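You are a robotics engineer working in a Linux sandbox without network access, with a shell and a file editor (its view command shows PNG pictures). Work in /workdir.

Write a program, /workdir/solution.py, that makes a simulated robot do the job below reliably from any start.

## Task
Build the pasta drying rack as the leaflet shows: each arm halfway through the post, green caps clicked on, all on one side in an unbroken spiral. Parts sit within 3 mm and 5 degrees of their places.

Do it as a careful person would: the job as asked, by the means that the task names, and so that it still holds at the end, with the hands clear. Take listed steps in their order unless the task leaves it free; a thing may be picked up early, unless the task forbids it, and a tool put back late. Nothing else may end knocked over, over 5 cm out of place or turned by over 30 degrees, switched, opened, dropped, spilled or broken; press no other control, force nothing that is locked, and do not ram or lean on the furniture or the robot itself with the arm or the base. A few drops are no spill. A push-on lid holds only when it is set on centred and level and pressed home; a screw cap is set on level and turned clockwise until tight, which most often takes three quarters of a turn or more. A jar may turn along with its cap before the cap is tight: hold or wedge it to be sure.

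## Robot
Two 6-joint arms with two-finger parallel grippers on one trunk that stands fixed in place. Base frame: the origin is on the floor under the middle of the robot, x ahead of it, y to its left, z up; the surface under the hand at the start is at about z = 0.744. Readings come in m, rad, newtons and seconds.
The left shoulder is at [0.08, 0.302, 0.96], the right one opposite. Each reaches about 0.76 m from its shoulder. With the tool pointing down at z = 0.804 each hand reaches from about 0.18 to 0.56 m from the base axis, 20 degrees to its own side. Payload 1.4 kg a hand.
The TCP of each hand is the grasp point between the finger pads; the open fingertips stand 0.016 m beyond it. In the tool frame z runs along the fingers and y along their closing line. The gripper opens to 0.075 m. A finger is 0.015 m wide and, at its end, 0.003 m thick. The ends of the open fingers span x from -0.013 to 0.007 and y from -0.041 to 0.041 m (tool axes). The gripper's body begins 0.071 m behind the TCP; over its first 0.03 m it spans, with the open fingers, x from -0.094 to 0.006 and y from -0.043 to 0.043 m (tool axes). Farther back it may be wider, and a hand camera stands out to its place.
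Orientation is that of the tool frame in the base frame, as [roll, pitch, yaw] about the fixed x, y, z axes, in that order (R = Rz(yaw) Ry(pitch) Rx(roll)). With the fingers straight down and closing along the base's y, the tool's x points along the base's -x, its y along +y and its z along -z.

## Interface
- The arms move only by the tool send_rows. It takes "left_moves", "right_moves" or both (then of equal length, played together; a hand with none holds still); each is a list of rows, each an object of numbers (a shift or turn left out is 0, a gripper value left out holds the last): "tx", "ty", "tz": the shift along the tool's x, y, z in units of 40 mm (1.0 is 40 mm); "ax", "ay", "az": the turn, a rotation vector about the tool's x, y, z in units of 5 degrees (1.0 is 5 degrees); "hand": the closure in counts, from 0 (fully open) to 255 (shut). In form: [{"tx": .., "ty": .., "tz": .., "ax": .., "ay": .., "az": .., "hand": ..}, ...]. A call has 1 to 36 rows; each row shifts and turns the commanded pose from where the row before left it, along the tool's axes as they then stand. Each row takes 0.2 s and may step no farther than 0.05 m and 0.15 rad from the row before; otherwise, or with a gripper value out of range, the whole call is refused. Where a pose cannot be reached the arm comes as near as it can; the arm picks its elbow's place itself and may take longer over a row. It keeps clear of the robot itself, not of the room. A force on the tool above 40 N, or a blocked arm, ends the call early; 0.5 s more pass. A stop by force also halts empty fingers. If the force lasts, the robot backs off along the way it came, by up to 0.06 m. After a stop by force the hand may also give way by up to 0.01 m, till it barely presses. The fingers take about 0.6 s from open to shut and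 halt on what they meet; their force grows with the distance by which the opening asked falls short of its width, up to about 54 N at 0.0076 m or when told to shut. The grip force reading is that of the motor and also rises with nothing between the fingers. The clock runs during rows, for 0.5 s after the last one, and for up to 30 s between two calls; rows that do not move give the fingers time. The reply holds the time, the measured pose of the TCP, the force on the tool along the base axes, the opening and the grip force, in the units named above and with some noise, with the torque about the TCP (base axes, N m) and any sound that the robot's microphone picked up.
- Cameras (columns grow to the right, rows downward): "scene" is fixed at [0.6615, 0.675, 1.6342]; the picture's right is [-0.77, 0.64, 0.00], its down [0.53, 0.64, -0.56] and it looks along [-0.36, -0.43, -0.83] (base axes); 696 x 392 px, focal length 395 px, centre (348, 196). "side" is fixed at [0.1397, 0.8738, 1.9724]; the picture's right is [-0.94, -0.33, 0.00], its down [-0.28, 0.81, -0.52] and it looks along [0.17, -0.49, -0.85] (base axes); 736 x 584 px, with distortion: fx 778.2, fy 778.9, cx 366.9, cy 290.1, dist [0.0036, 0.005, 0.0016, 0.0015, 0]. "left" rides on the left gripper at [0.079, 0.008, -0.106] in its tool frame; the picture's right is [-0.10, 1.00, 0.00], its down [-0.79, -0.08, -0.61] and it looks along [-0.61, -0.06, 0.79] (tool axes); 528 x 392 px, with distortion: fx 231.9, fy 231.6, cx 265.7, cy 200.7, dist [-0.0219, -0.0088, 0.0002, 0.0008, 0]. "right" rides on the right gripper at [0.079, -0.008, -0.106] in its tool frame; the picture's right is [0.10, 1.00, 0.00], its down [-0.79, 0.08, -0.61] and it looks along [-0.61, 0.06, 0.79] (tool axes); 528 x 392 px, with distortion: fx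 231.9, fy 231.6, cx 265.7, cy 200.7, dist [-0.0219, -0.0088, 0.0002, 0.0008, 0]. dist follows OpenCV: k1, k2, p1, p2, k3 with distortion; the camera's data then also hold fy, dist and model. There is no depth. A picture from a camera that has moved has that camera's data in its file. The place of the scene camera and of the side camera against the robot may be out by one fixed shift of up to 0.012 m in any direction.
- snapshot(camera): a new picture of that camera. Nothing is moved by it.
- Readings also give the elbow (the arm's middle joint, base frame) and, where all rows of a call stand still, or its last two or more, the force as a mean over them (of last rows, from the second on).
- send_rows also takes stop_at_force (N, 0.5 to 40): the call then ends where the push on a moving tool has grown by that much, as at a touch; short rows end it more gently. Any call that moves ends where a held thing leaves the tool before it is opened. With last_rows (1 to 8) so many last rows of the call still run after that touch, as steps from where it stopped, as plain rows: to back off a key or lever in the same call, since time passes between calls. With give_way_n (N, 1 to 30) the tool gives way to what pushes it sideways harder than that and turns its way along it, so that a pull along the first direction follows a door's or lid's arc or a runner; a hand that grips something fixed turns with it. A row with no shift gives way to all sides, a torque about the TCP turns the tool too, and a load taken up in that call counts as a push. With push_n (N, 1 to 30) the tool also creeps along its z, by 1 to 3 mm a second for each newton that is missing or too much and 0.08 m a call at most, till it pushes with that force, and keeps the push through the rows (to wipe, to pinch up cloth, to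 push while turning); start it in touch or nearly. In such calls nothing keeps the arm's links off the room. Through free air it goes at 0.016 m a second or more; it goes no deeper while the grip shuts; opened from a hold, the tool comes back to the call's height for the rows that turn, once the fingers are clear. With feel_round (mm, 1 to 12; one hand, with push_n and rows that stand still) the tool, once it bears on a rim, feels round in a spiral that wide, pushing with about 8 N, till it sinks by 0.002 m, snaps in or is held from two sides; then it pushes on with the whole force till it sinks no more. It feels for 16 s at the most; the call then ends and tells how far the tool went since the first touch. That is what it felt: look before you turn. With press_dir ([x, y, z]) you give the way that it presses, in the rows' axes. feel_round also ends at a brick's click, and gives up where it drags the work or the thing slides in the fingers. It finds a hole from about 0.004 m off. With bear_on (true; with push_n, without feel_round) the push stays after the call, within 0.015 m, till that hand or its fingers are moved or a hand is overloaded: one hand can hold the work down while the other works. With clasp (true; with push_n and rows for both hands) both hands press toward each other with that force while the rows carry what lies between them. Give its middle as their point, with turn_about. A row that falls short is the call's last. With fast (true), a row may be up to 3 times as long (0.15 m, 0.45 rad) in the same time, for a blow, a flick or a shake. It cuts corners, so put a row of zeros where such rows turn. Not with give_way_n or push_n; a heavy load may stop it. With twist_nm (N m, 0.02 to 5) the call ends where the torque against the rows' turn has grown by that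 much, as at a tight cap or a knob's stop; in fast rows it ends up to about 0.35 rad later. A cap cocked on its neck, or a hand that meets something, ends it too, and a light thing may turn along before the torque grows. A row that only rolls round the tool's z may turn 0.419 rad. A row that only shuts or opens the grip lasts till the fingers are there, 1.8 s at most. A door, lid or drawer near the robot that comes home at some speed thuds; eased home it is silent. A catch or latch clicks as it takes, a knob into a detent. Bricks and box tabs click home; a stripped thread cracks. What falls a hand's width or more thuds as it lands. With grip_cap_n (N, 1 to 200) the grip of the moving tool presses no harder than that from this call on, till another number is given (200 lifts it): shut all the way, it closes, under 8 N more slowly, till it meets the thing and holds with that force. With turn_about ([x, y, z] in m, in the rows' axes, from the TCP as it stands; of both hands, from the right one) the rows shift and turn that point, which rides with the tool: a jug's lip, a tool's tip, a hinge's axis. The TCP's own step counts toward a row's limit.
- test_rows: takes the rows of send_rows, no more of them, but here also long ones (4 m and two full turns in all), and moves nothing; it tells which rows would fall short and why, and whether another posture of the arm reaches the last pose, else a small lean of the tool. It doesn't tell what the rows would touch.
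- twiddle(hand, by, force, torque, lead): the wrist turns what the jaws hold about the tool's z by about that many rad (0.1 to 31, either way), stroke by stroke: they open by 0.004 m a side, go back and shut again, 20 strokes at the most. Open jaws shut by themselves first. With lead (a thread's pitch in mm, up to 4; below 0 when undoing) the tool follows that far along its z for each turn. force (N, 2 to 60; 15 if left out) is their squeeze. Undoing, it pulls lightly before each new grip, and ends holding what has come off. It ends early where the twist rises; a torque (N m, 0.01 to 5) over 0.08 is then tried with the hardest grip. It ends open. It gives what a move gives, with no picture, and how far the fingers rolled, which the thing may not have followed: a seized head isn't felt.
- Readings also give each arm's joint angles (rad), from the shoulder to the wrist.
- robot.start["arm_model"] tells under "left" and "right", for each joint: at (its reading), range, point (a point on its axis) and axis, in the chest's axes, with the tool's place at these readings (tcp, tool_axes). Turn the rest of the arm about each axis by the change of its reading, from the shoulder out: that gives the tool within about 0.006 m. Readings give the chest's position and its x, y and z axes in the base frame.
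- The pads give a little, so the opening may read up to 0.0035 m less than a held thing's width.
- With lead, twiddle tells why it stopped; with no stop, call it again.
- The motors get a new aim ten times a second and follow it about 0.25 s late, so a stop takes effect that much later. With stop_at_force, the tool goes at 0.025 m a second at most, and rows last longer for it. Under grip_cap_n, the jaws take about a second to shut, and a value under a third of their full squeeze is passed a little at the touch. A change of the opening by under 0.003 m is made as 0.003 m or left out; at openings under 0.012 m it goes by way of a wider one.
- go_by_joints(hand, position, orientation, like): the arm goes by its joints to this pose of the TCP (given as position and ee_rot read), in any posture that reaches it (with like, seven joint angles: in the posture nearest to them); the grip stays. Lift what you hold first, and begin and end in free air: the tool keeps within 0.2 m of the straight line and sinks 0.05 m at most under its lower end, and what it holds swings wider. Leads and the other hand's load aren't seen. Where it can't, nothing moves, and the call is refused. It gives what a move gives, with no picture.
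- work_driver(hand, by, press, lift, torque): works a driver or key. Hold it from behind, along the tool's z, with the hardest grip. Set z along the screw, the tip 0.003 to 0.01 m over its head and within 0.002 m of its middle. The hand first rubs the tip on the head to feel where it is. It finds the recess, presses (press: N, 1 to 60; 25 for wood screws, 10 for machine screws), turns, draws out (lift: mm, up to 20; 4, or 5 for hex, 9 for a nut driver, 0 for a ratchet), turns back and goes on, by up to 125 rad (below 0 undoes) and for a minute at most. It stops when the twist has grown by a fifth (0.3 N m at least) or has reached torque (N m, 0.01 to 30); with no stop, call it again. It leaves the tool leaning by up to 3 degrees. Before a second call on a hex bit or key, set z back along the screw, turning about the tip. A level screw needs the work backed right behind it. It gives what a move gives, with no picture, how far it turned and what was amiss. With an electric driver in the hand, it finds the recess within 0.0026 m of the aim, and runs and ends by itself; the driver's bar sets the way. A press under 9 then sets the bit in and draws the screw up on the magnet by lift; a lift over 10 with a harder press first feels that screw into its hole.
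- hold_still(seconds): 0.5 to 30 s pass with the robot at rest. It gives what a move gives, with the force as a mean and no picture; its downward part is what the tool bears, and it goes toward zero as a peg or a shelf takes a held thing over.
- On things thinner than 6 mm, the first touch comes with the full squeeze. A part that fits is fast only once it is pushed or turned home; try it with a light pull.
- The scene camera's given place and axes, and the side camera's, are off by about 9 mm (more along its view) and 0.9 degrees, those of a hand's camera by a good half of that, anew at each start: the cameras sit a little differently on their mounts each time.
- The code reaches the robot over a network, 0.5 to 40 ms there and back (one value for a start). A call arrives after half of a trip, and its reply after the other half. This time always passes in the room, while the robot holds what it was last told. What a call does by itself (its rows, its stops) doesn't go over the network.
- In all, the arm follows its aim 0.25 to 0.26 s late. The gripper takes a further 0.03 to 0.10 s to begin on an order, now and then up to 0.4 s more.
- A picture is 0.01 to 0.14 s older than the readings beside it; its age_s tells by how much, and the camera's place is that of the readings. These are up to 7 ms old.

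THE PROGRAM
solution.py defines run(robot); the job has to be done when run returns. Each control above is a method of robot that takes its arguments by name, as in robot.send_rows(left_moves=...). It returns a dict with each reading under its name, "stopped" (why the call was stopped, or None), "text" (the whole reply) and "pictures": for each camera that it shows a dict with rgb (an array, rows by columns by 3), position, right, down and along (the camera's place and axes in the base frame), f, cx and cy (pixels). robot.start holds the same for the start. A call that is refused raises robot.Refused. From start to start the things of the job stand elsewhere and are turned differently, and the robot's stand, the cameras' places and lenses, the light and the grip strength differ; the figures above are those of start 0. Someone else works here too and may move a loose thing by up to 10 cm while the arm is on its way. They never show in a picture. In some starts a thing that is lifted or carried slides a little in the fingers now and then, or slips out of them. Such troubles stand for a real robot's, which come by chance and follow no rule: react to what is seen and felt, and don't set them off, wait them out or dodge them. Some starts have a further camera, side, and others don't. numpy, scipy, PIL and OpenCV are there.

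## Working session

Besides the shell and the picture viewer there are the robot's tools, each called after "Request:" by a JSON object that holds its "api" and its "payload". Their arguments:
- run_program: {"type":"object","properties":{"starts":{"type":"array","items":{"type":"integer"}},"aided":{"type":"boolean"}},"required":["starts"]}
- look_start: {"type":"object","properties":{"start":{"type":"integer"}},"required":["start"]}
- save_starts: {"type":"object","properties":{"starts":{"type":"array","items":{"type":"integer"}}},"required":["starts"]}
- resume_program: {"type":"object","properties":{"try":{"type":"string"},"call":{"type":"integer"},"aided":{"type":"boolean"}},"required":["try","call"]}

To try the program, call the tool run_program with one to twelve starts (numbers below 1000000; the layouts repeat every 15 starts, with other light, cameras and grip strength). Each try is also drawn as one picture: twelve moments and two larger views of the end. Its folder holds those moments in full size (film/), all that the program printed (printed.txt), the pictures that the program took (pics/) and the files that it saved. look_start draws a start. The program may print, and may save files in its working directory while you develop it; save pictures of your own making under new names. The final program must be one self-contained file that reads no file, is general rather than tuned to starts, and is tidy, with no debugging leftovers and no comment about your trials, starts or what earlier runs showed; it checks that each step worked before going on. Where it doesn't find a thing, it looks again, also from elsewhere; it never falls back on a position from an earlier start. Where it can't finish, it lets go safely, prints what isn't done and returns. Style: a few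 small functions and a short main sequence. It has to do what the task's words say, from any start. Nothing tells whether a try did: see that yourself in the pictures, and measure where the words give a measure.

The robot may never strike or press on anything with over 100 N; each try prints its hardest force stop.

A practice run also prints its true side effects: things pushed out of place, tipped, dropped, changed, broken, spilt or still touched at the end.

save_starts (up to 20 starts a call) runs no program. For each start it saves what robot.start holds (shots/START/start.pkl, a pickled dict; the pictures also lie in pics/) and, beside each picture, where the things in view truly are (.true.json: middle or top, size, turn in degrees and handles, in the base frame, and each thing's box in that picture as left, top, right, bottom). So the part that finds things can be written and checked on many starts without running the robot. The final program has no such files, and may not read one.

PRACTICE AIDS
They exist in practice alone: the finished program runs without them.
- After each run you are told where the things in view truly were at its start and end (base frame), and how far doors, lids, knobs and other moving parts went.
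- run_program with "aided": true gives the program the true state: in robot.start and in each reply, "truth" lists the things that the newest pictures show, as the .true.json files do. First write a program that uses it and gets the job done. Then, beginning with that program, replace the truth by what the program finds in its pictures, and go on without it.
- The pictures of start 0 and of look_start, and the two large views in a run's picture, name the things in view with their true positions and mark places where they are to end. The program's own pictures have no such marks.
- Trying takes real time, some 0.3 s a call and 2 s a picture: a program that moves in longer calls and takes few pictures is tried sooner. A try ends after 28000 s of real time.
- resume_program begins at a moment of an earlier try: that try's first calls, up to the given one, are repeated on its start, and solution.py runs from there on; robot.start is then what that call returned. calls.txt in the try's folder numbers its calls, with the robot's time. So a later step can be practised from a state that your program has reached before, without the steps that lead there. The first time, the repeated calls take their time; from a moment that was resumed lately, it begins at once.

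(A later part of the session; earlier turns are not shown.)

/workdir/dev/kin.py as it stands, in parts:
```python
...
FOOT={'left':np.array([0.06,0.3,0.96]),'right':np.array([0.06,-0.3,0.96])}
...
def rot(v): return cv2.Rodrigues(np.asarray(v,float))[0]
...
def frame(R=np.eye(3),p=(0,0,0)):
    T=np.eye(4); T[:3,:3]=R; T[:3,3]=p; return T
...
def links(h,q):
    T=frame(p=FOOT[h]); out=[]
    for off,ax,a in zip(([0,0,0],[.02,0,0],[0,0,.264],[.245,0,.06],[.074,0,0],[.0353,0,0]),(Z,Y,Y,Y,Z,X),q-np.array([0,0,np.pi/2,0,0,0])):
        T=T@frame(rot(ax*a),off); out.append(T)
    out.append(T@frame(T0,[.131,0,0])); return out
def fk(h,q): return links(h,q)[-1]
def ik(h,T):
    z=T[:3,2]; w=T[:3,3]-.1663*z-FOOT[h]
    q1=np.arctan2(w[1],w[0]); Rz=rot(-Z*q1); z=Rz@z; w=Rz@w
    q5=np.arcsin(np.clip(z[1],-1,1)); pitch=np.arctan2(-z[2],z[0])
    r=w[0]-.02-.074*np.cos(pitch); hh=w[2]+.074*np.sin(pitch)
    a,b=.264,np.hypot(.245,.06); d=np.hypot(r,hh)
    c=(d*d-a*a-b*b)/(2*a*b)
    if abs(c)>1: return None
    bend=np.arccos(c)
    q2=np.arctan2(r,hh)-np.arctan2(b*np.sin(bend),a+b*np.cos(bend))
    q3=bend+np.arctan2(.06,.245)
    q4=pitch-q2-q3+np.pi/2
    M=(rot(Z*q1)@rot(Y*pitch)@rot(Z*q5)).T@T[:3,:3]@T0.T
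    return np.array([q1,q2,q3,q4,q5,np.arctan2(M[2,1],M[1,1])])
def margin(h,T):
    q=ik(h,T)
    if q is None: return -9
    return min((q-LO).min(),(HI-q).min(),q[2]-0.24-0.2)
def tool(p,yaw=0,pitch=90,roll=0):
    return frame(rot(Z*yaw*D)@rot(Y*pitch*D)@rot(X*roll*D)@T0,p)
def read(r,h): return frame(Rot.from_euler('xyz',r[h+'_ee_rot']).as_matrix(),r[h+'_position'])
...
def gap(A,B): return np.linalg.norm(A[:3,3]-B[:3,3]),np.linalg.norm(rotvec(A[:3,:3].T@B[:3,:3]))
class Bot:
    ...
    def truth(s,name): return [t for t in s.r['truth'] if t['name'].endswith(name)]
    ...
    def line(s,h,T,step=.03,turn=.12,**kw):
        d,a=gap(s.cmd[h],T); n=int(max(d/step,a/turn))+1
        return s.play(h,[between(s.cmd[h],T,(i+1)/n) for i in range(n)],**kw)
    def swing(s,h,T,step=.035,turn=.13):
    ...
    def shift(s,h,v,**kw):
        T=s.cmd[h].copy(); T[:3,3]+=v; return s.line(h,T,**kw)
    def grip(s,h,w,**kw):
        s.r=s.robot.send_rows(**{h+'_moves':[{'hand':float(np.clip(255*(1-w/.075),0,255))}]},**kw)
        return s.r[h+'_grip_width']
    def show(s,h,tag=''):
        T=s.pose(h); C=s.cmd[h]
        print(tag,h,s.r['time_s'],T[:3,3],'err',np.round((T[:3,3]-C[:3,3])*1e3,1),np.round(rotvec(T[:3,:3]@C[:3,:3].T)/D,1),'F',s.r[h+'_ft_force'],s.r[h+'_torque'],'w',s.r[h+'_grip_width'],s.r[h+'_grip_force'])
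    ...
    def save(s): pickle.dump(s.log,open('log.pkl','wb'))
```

```bash
cd /workdir && sed -i 's/frame(T0,\[.131,0,0\])/frame(T0,[.131,0,-.044])/; s/w=T\[:3,3\]-.1663\*z-FOOT\[h\]/w=T[:3,3]-.1663*z-.044*T[:3,0]-FOOT[h]/' dev/kin.py && cat > dev/chk.py <<'EOF'
import sys; sys.path.insert(0,'/workdir/dev')
from kin import *
import re
for m in re.finditer(r"v\((L|R),(tool\(.*?\))",open('/workdir/solution.py').read()):
    h={'L':'left','R':'right'}[m[1]]; T=eval(m[2]); print(m[0],round(margin(h,T),2),ik(h,T))
EOF
python3 - <<'EOF'
import sys; sys.path.insert(0,'/workdir/dev')
from kin import *
d=pickle.load(open('/workdir/shots/0/start.pkl','rb'))
for h in FOOT: print(ik(h,read(d,h)), d[h+'_joint angles'], gap(fk(h,ik(h,read(d,h))),read(d,h)))
EOF
python3 dev/chk.py
```

```text
[0.0804 0.2009 1.614  1.3284 0.0037 0.0808] [-0.08, 0.201, 0.0, 1.614, 1.326, 1.574, -0.08] (np.float64(1.3597399555105182e-16), np.float64(1.5982301605743688e-16))
[0.8641 0.4901 1.2257 1.4291 0.0063 0.8585] [0.864, 0.49, 0.0, 1.225, 1.429, 1.566, 0.859] (np.float64(1.3177334507118918e-16), np.float64(1.8193148024207847e-16))
v(R,tool([.30,-.17,.90],25,80) 0.7 [ 0.4934  0.0572  2.0735  0.8367 -0.0099  0.0562]
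v(R,tool([.32,-.17,.82],14,70) 0.69 [ 0.4759  0.1375  2.3628  0.3008 -0.0786  0.2181]
v(R,tool([.45,-.15,.90],14,70) 0.78 [ 0.3719  0.4376  1.6062  0.7513 -0.0435  0.1199]
v(R,tool([.58,-.13,.82],14,70) 0.35 [ 0.3181  1.0966  0.7924  0.9044 -0.0252  0.0693]
v(R,tool([.45,-.15,1.0],14,60) 0.67 [ 0.382   0.2473  1.507   0.8678 -0.0686  0.1194]
v(L,tool([.33,.35,.85],0,80) 0.86 [ 0.174   0.1451  2.1931  0.6315 -0.0301  0.1714]
v(L,tool([.35,.35,.835],0,55) 0.47 [ 0.2135 -0.0595  2.5888  0.0122 -0.1218  0.1757]
v(L,tool([.52,.335,.83],0,75) 0.78 [ 0.076   0.7595  1.3655  0.7555 -0.0197  0.0734]
v(L,tool([.48,.176,.90],0,90) 0.13 [-0.2611  0.9119  0.825   1.4047  0.     -0.2611]
v(L,tool([.48,.176,.82],0,85) 0.58 [-0.2693  0.848   1.2499  0.9595  0.0232 -0.2683]
v(L,tool([.45,.2,1.0],0,45) 1.05 [-0.3183 -0.0102  1.907   0.4851  0.2231 -0.2289]
v(L,tool([.52,.2,0.98],0,65) 0.5 [-0.2287  0.5609  1.1183  1.0361  0.096  -0.2079]
v(L,tool([.40,.45,0.90],0,90) 0.37 [ 0.3724  0.5743  1.4013  1.166  -0.      0.3724]
v(L,tool([.37,.52,0.80],0,80) 0.91 [ 0.5959  0.5938  1.778   0.6249 -0.0976  0.5888]
v(L,tool([.40,.45,0.98],0,70) 0.5 [ 0.433   0.2373  1.5539  1.0313 -0.144   0.4098]
v(R,tool([.42,-.05,1.0],90,45) 0.55 [ 0.4264  0.3685  1.3995  0.9814  0.6995 -0.9998]
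v(L,tool([.36,.12,0.98],-50,30) 0.64 [-0.3723 -0.336   2.4171  0.0717 -0.4285  0.2669]
v(R,tool([.45,-.05,1.0],0,0) 0.54 [ 0.8409  0.2229  2.3464 -0.9985 -0.8409  0.    ]
v(L,tool([.36,.08,0.93],-80,30) 0.68 [-0.3438  0.0161  2.2752  0.1411 -0.8515  0.7197]
v(R,tool([.45,-.05,1.0],0,0,90) 0.29 [ 0.7442  0.2885  2.5286 -1.2463 -0.7442  1.5708]
v(R,tool([.45,-.05,1.0],0,0,-90) 0.4 [ 0.9204  0.4604  2.2438 -1.1334 -0.9204 -1.5708]
```

```bash
cd /workdir && sed -i 's/tool(\[.36,.08,0.93\],-80,30)/tool([.36,.12,0.95],-80,30)/' solution.py
```

```text
(no output)
```

Request:
{"api": "run_program", "payload": {"starts": [0], "aided": true}}

```text
start 0: the program ran to its end; ended at 55 s after 67 calls; force stops 0; side effects: none; picture: runs/003_start0/film.png
truly, at the start (base frame, m): drying rack base middle [0.411, 0.176, 0.762], turned -17.0 degrees; drying rack post middle [0.414, 0.342, 0.777], turned -95.0 degrees; drying rack arm middle [0.377, -0.06, 0.764], turned -76.0 degrees; drying rack arm middle [0.388, -0.104, 0.764], turned -76.0 degrees; drying rack arm middle [0.398, -0.147, 0.764], turned -76.0 degrees; drying rack arm middle [0.409, -0.192, 0.764], turned -76.0 degrees; drying rack arm middle [0.419, -0.235, 0.764], turned -76.0 degrees; drying rack arm middle [0.43, -0.278, 0.764], turned -76.0 degrees; arm end cap middle [0.418, 0.414, 0.755], turned -100.0 degrees; arm end cap middle [0.322, 0.543, 0.755], turned -92.0 degrees; arm end cap middle [0.532, 0.529, 0.755], turned 78.0 degrees; arm end cap middle [0.436, 0.46, 0.755], turned -40.0 degrees; arm end cap middle [0.492, 0.413, 0.755], turned -110.0 degrees; arm end cap middle [0.568, 0.252, 0.755], turned 35.0 degrees; post rest middle [0.424, 0.341, 0.76],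 turned -95.0 degrees; dowel rest middle [0.407, -0.168, 0.754], turned -76.0 degrees
truly, at the end (base frame, m): drying rack base middle [0.411, 0.176, 0.762], turned -17.0 degrees; drying rack post middle [0.414, 0.342, 0.777], turned -95.0 degrees; drying rack arm middle [0.377, -0.06, 0.764], turned -76.0 degrees; drying rack arm middle [0.388, -0.104, 0.764], turned -76.0 degrees; drying rack arm middle [0.398, -0.147, 0.764], turned -76.0 degrees; drying rack arm middle [0.409, -0.192, 0.764], turned -76.0 degrees; drying rack arm middle [0.419, -0.235, 0.764], turned -76.0 degrees; drying rack arm middle [0.43, -0.278, 0.764], turned -76.0 degrees; arm end cap middle [0.418, 0.414, 0.755], turned -100.0 degrees; arm end cap middle [0.322, 0.543, 0.755], turned -92.0 degrees; arm end cap middle [0.532, 0.529, 0.755], turned 78.0 degrees; arm end cap middle [0.436, 0.46, 0.755], turned -40.0 degrees; arm end cap middle [0.492, 0.413, 0.755], turned -110.0 degrees; arm end cap middle [0.568, 0.252, 0.755], turned 35.0 degrees; dowel rest middle [0.407, -0.168, 0.754], turned -76.0 degrees; post rest middle [0.424, 0.341, 0.76], turned -95.0 degrees
mid right 4.5 [ 0.4504 -0.1479  0.9004] err [0.4 2.1 0.4] [-0.2 -0.2 -0.2] F [-6.8, -1.4, -1.7] [0.03, -0.09, -0.01] w 0.0749 0.0
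tips right 6.1 [ 0.5801 -0.1273  0.8206] err [0.1 2.7 0.6] [-0.3 -0.2 -0.2] F [-11.1, -3.5, -0.9] [-0.02, -0.03, -0.06] w 0.0749 0.0
up right 8.3 [ 0.4517 -0.1513  0.9997] err [ 1.7 -1.3 -0.3] [-0.1  0.1  0.1] F [4.2, 0.9, 1.6] [0.03, 0.05, 0.05] w 0.0749 0.0
tenon left 9.7 [0.3316 0.3493 0.8498] err [ 1.6 -0.7 -0.2] [0.1 0.3 0.3] F [0.5, -0.3, 1.2] [0.03, 0.08, 0.03] w 0.0749 0.1
tenon left 11.2 [0.35   0.3503 0.8349] err [-0.   0.3 -0.1] [-0.   0.1  0.1] F [3.7, -0.3, -0.7] [-0.02, 0.09, 0.06] w 0.0749 0.1
holes left 13.0 [0.5187 0.3334 0.8297] err [-1.3 -1.6 -0.3] [ 0.  -0.3 -0.1] F [-6.8, -0.4, -0.8] [-0.04, -0.07, -0.04] w 0.0749 0.1
socket left 14.8 [0.4803 0.1771 0.9008] err [0.3 1.1 0.8] [-0.3 -0.3 -0.3] F [-10.2, 2.5, -2.1] [-0.02, -0.03, -0.04] w 0.0749 0.0
socket left 16.0 [0.4806 0.1767 0.817 ] err [ 0.6  0.7 -3. ] [-0.2  0.1  0. ] F [8.9, -0.6, -1.3] [0.0, 0.04, -0.04] w 0.0749 0.1
leaf left 17.8 [0.4529 0.2014 0.9985] err [ 2.9  1.4 -1.5] [-0.3 -0.   0.1] F [4.9, -0.9, 2.2] [0.03, 0.05, -0.01] w 0.0749 0.2
leaf left 18.9 [0.5184 0.2004 0.9805] err [-1.6  0.4  0.5] [ 0.1 -0.4  0.2] F [-7.4, 0.8, -4.9] [0.0, -0.1, 0.08] w 0.0749 0.0
caps left 21.5 [0.4046 0.4494 0.9015] err [ 4.6 -0.6  1.5] [ 0.2 -0.8  0.1] F [2.1, 0.6, 1.7] [0.04, 0.04, 0.04] w 0.0749 0.0
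caps left 22.9 [0.3715 0.5212 0.8006] err [1.5 1.2 0.6] [0.3 0.1 0.4] F [-2.3, -1.6, 0.8] [-0.04, 0.04, 0.04] w 0.0749 0.0
0.038
0.038
0.0201
0.0201
0.0122
0.0122
0.0
0.0
caps left 34.4 [0.4003 0.4518 0.9735] err [ 0.3  1.8 -6.5] [0.2 0.4 0.1] F [-2.4, -1.0, -2.2] [0.08, 0.02, -0.01] w 0.0749 0.0
each right 37.3 [ 0.4202 -0.0528  0.9997] err [ 0.2 -2.8 -0.3] [-0.3 -0.1 -0.5] F [-6.6, -2.3, -2.7] [0.05, -0.01, 0.0] w 0.0201 0.1
each left 40.1 [0.3612 0.1223 0.9796] err [ 1.2  2.3 -0.4] [0.  0.1 0.3] F [2.1, -0.5, 2.5] [0.09, 0.07, 0.02] w 0.0749 0.1
each right 44.4 [ 0.4531 -0.0493  0.9991] err [ 3.1  0.7 -0.9] [-0.8  0.7  0.2] F [2.7, 3.4, -0.6] [-0.02, -0.03, 0.05] w 0.0201 0.0
each left 46.0 [0.3588 0.1201 0.9503] err [-1.2  0.1  0.3] [ 0.  -0.   0.3] F [-5.6, -1.0, -1.6] [0.05, -0.02, 0.04] w 0.0749 0.1
each right 49.3 [ 0.4506 -0.0489  1.0013] err [0.6 1.1 1.3] [-0.1  0.  -0.3] F [-0.5, 1.0, -0.3] [-0.03, 0.02, -0.03] w 0.0201 0.1
each right 54.9 [ 0.4508 -0.0525  1.0009] err [ 0.8 -2.5  0.9] [ 0.1 -0.1 -0. ] F [0.6, -1.7, 2.3] [-0.04, 0.06, 0.02] w 0.0201 0.0
```

```bash
cd /workdir && cat > dev/sheet.py <<'EOF'
import sys,pickle,cv2,numpy as np,glob
def load(run):
    return pickle.load(open(glob.glob(f'/workdir/runs/{int(run):03d}_*/log.pkl')[0],'rb'))
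def sheet(ims,cols,out='/workdir/tmp/a.png'):
    H=max(i.shape[0] for i in ims); W=max(i.shape[1] for i in ims)
    ims=[cv2.copyMakeBorder(i,0,H-i.shape[0],0,W-i.shape[1],0) for i in ims]
    while len(ims)%cols: ims.append(np.zeros_like(ims[0]))
    cv2.imwrite(out,np.vstack([np.hstack(ims[i:i+cols]) for i in range(0,len(ims),cols)]))
if __name__=='__main__':
    log=load(sys.argv[1]); idx=eval(sys.argv[2]); cols=int(sys.argv[3]); sc=float(sys.argv[4]); crop=eval(sys.argv[5]) if len(sys.argv)>5 else None
    ims=[]
    for i in idx:
        if i>=len(log): continue
        e=log[i]; im=e['pic']['rgb'][...,::-1].copy()
        if e['cam'] in('side','scene'): im=cv2.resize(im,None,fx=min(528/im.shape[1],392/im.shape[0]),fy=min(528/im.shape[1],392/im.shape[0]),interpolation=cv2.INTER_AREA)
        if crop: im=im[crop[1]:crop[3],crop[0]:crop[2]]
        im=cv2.resize(im,None,fx=sc,fy=sc,interpolation=cv2.INTER_CUBIC if sc>1 else cv2.INTER_AREA)
        cv2.putText(im,f"{i} {e['cam']} {e['tag']}",(3,14),0,.5,(0,255,255),1); ims.append(im)
    sheet(ims,cols); print(len(log))
EOF
python3 dev/sheet.py 3 "range(0,12)" 3 1.15
```

```text
36
```

View /workdir/tmp/a.png

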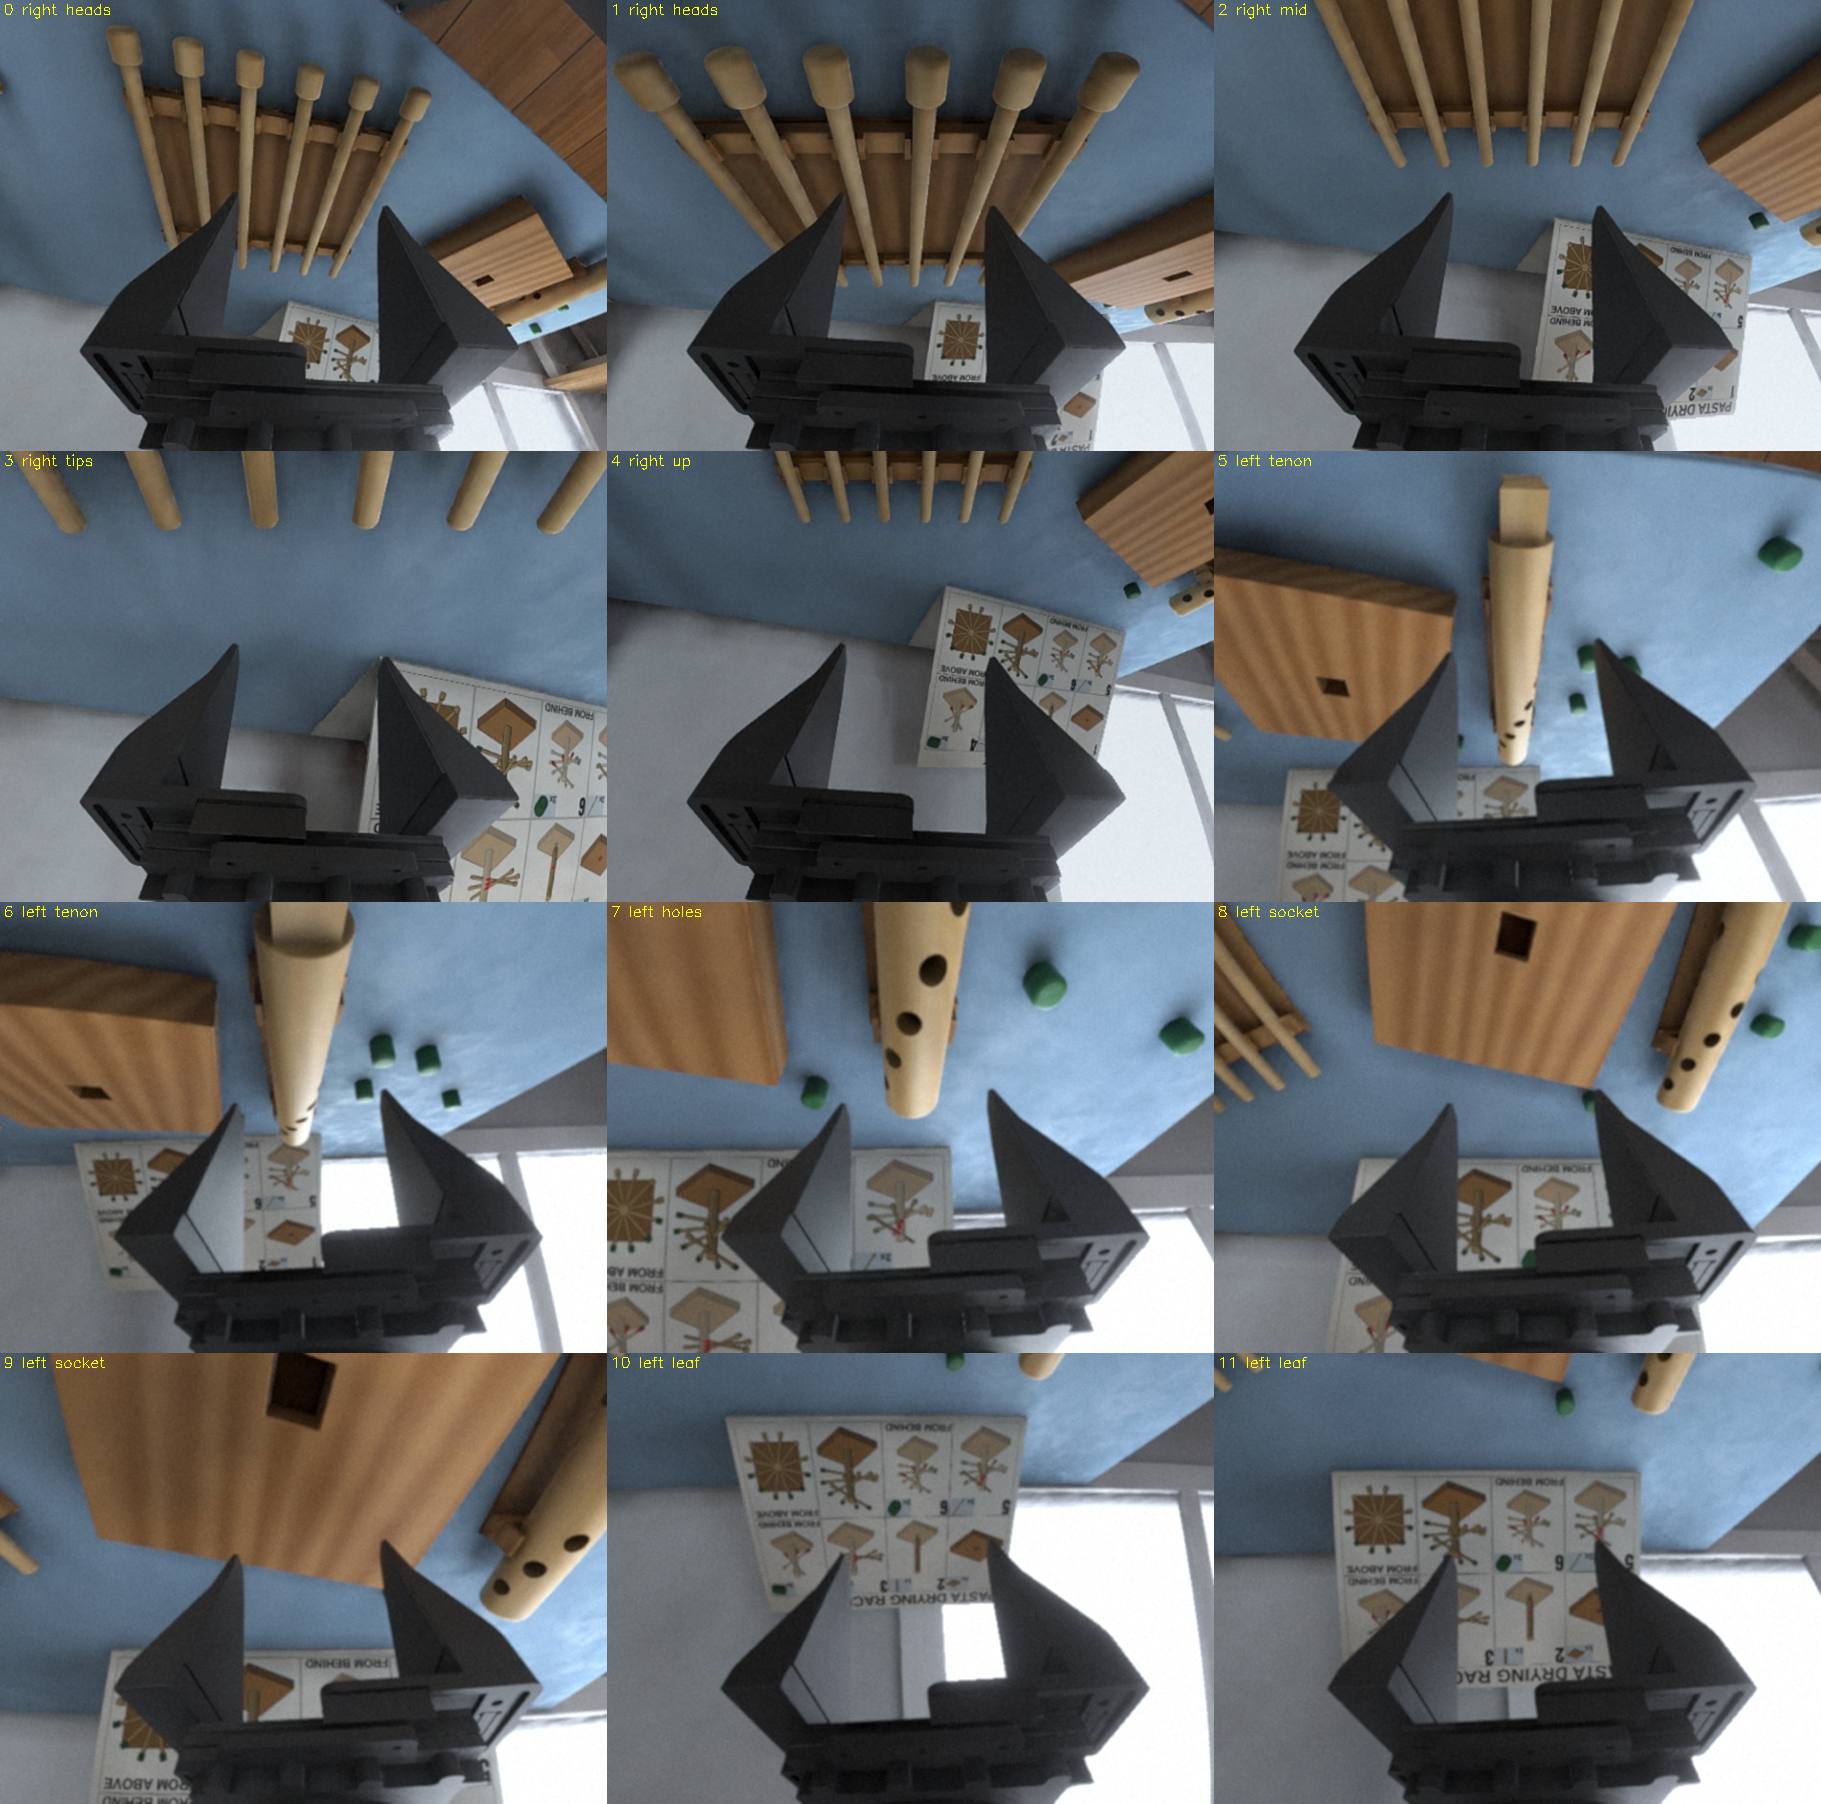

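```bash
cd /workdir && python3 dev/sheet.py 3 "[13,15,17,19,21,23,24,25,26,28,29,31,32,33,34]" 3 1.0
```

```text
36
```

View /workdir/tmp/a.png

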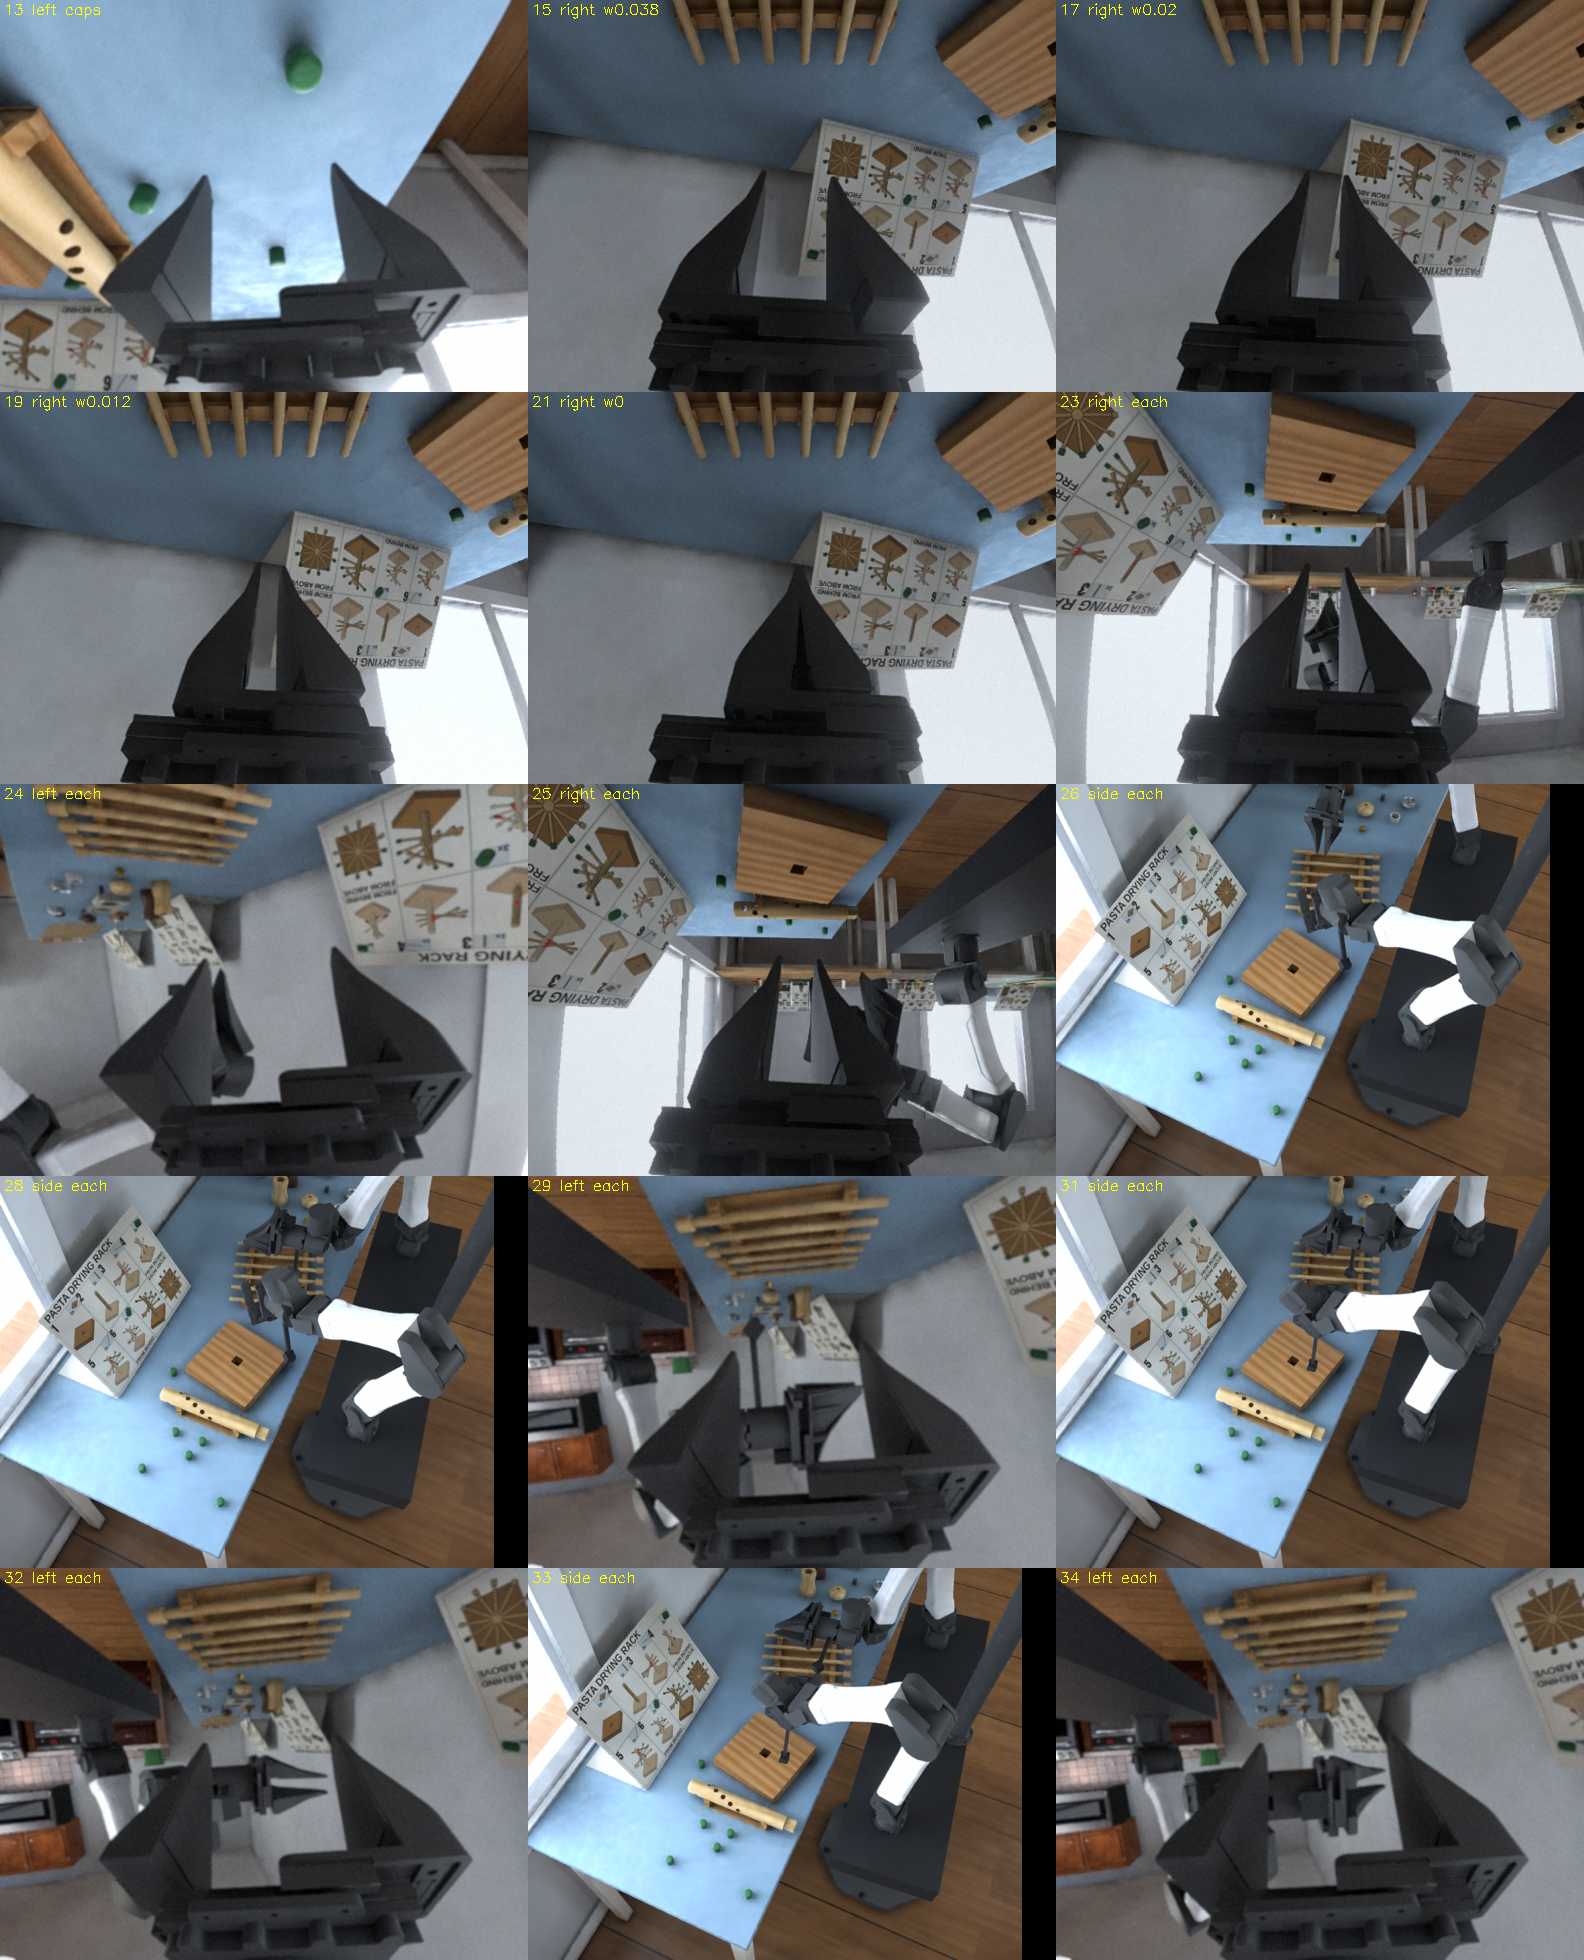

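```bash
cd /workdir && cat > dev/ov.py <<'EOF'
import sys; sys.path.insert(0,'/workdir/dev')
from kin import *
from sheet import *
def camT(p): 
    R=np.array([p['right'],p['down'],p['along']]).T; u,_,v=np.linalg.svd(R); return frame(u@v,p['position'])
def proj(p,T,P):
    c=(P-T[:3,3])@T[:3,:3]; z=np.maximum(c[:,2],1e-3); x,y=c[:,0]/z,c[:,1]/z
    k1,k2,p1,p2,k3=p.get('dist',np.zeros(5)); r2=np.minimum(x*x+y*y,3); g=1+k1*r2+k2*r2*r2
    return np.c_[p['f']*(x*g+2*p1*x*y+p2*(r2+2*x*x))+p['cx'],p.get('fy',p['f'])*(y*g+p1*(r2+2*y*y)+2*p2*x*y)+p['cy']]
if __name__=='__main__':
    log=load(3); th=log[26]['truth']; ims=[]
    for i in (0,1,2,3,5,7,8,12):
        p=log[i]['pic']; im=p['rgb'][...,::-1].copy(); T=camT(p)
        for t in th:
            c=np.array(t['centre']); R=rot(Z*t['yaw']*D); s=np.linspace(-1,1,40)[:,None]
            if t['name'].endswith('base'):
                P=np.vstack([k*(a*s+b*e)+Z*.018 for a,b in((X,Y),(Y,X)) for e in(1,-1) for k in(.1,.013)])@R.T+c
            elif t['name'].endswith(('arm','post')): P=c+s*t['size'][2]/2*R[:,1]
            elif t['name'].endswith('cap'): P=c[None]
            else: continue
            for u in proj(p,T,P):
                if abs(u).max()<1e4: cv2.circle(im,tuple(np.round(u).astype(int)),1,(255,0,255),-1)
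        ims.append(im[:280])
    sheet(ims,3)
EOF
python3 dev/ov.py
```

```text
(no output)
```

View /workdir/tmp/a.png

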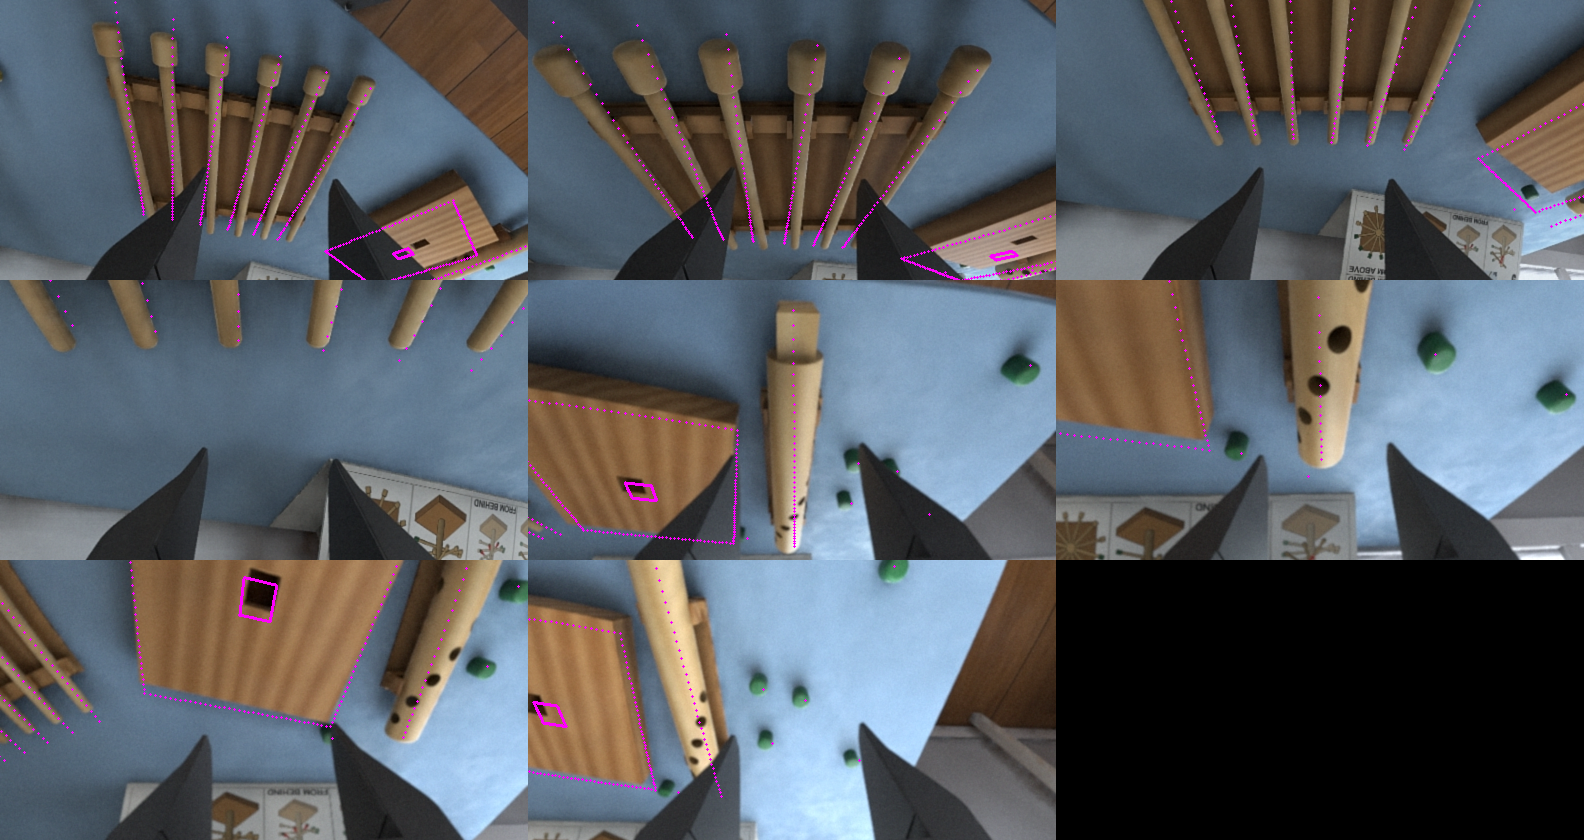

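```bash
cd /workdir && cat > solution.py <<'EOF'
import sys; sys.path.insert(0,'/workdir/dev')
from kin import *
def run(robot):
    sys.stdout=open('out.txt','w',buffering=1)
    b=Bot(robot); L,R='left','right'; rng=np.random.default_rng(0)
    def rec(h,tag): b.log.append(dict(h=h,tag=tag,r={k:v for k,v in b.r.items() if k!='pictures'},cmd=b.cmd[h]))
    rec(L,'start')
    try:
        post=b.truth('post')[0]; arm=sorted(b.truth('arm'),key=lambda t:t['centre'][1])[2]
        ends={}
        for h,t,off,w,dz in((R,arm,-.05,.04,.006),(L,post,-.01,.075,.002)):
            u=rot(Z*t['yaw']*D)[:,1]; p=np.array(t['centre'])+off*u+dz*Z
            b.grip(h,w); T=tool(p+.1*Z,t['yaw']+90,90); b.swing(h,T); b.shift(h,-.1*Z,step=.015); b.show(h); b.grip(h,0); b.show(h); rec(h,'grip')
            b.shift(h,.2*Z); b.show(h); rec(h,'lift')
            ends[h]=np.array([[off+t['size'][2]/2,0,0,1],[off-t['size'][2]/2,0,0,1],[.1,0,-.1,1],[0,0,0,1]])
        for h in(R,L):
            sg=1 if h==L else -1
            def ok(T,first):
                P=ends[h]@T.T
                return P[:,2].min()>.84 and P[:,0].max()<.66 and (first or (P[:,1]*sg).min()>.06) and P[:,0].min()>.2
            n=0
            while n<70:
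                T=tool([rng.uniform(.3,.55),sg*rng.uniform(.1,.5),rng.uniform(.86,1.1)],rng.uniform(-80,80),rng.uniform(-10,100),rng.uniform(-90,90))
                if margin(h,T)<.15 or not ok(T,False): continue
                q0,q1=ik(h,b.cmd[h]),ik(h,T)
                if abs(q1-q0).max()>1.2 or not all(ok(fk(h,q0+(q1-q0)*s),n==0) for s in np.linspace(0.1,1,8)): continue
                b.swing(h,T); rec(h,'move'); b.line(h,T); rec(h,'still'); b.show(h); n+=1
            for ax in(X,Y,Z):
                for sgn in(1,-1):
                    for i in range(6): b.shift(h,sgn*.002*ax); rec(h,'small')
    finally:
        b.save()
EOF
```

```text
(no output)
```

Request:
{"api": "run_program", "payload": {"starts": [0,10], "aided": true}}

```text
start 0: the program ran to its end; ended at 496 s after 362 calls; force stops 0; side effects: rack post is still touched; rack arm4 is still touched; picture: runs/004_start0/film.png
truly, at the start (base frame, m): drying rack base middle [0.411, 0.176, 0.762], turned -17.0 degrees; drying rack post middle [0.414, 0.342, 0.777], turned -95.0 degrees; drying rack arm middle [0.377, -0.06, 0.764], turned -76.0 degrees; drying rack arm middle [0.388, -0.104, 0.764], turned -76.0 degrees; drying rack arm middle [0.398, -0.147, 0.764], turned -76.0 degrees; drying rack arm middle [0.409, -0.192, 0.764], turned -76.0 degrees; drying rack arm middle [0.419, -0.235, 0.764], turned -76.0 degrees; drying rack arm middle [0.43, -0.278, 0.764], turned -76.0 degrees; arm end cap middle [0.418, 0.414, 0.755], turned -100.0 degrees; arm end cap middle [0.322, 0.543, 0.755], turned -92.0 degrees; arm end cap middle [0.532, 0.529, 0.755], turned 78.0 degrees; arm end cap middle [0.436, 0.46, 0.755], turned -40.0 degrees; arm end cap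 middle [0.492, 0.413, 0.755], turned -110.0 degrees; arm end cap middle [0.568, 0.252, 0.755], turned 35.0 degrees; post rest middle [0.424, 0.341, 0.76], turned -95.0 degrees; dowel rest middle [0.407, -0.168, 0.754], turned -76.0 degrees
truly, at the end (base frame, m): drying rack base middle [0.411, 0.176, 0.762], turned -17.0 degrees; drying rack post middle [0.343, 0.456, 0.943], turned -45.0 degrees; drying rack arm middle [0.39, -0.064, 0.764], turned -81.0 degrees; drying rack arm middle [0.395, -0.109, 0.764], turned -81.0 degrees; drying rack arm middle [0.402, -0.153, 0.764], turned -81.0 degrees; drying rack arm middle [0.488, -0.469, 1.045], turned -85.0 degrees; drying rack arm middle [0.417, -0.242, 0.764], turned -81.0 degrees; drying rack arm middle [0.424, -0.286, 0.764], turned -81.0 degrees; arm end cap middle [0.418, 0.414, 0.755], turned -100.0 degrees; arm end cap middle [0.322, 0.543, 0.755], turned -92.0 degrees; arm end cap middle [0.532, 0.529, 0.755], turned 78.0 degrees; arm end cap middle [0.436, 0.46, 0.755], turned -40.0 degrees; arm end cap middle [0.492, 0.413, 0.755], turned -110.0 degrees; arm end cap middle [0.568, 0.252, 0.755], turned 35.0 degrees; pale grinder body middle [0.502, -0.496, 0.789], turned -95.0 degrees; post rest middle [0.424, 0.341, 0.76], turned -94.0 degrees

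start 10: the program ran to its end; ended at 488 s after 362 calls; force stops 0; side effects: rack post is still touched; rack arm4 is still touched; picture: runs/004_start10/film.png
truly, at the start (base frame, m): drying rack base middle [0.493, -0.021, 0.761], turned -91.0 degrees; drying rack post middle [0.468, 0.266, 0.776], turned -76.0 degrees; drying rack arm middle [0.386, -0.198, 0.763], turned -77.0 degrees; drying rack arm middle [0.396, -0.242, 0.763], turned -77.0 degrees; drying rack arm middle [0.406, -0.285, 0.763], turned -77.0 degrees; drying rack arm middle [0.416, -0.33, 0.763], turned -77.0 degrees; drying rack arm middle [0.426, -0.373, 0.763], turned -77.0 degrees; drying rack arm middle [0.436, -0.417, 0.763], turned -77.0 degrees; arm end cap middle [0.652, 0.273, 0.754], turned -155.0 degrees; arm end cap middle [0.482, 0.384, 0.754], turned -31.0 degrees; arm end cap middle [0.362, 0.113, 0.754], turned -152.0 degrees; arm end cap middle [0.302, 0.12, 0.754], turned 20.0 degrees; arm end cap middle [0.426, 0.146, 0.754], turned -21.0 degrees; arm end cap middle [0.504, 0.156, 0.754], turned -161.0 degrees; dowel rest middle [0.415, -0.307, 0.753], turned -77.0 degrees; post rest middle [0.478, 0.268, 0.759], turned -76.0 degrees
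truly, at the end (base frame, m): drying rack base middle [0.493, -0.021, 0.761], turned -91.0 degrees; drying rack post middle [0.481, 0.314, 0.965], turned -59.0 degrees; drying rack arm middle [0.386, -0.199, 0.763], turned -77.0 degrees; drying rack arm middle [0.396, -0.243, 0.763], turned -77.0 degrees; drying rack arm middle [0.406, -0.287, 0.763], turned -77.0 degrees; drying rack arm middle [0.486, -0.467, 1.051], turned -82.0 degrees; drying rack arm middle [0.427, -0.375, 0.763], turned -77.0 degrees; drying rack arm middle [0.437, -0.419, 0.763], turned -77.0 degrees; arm end cap middle [0.652, 0.273, 0.754], turned -155.0 degrees; arm end cap middle [0.482, 0.384, 0.754], turned -31.0 degrees; arm end cap middle [0.362, 0.113, 0.754], turned -152.0 degrees; arm end cap middle [0.302, 0.12, 0.754], turned 20.0 degrees; arm end cap middle [0.426, 0.146, 0.754], turned -21.0 degrees; arm end cap middle [0.504, 0.156, 0.754], turned -161.0 degrees; post rest middle [0.477, 0.27, 0.759], turned -76.0 degrees; pale grinder body middle [0.514, -0.639, 0.788], turned -94.0 degrees
```

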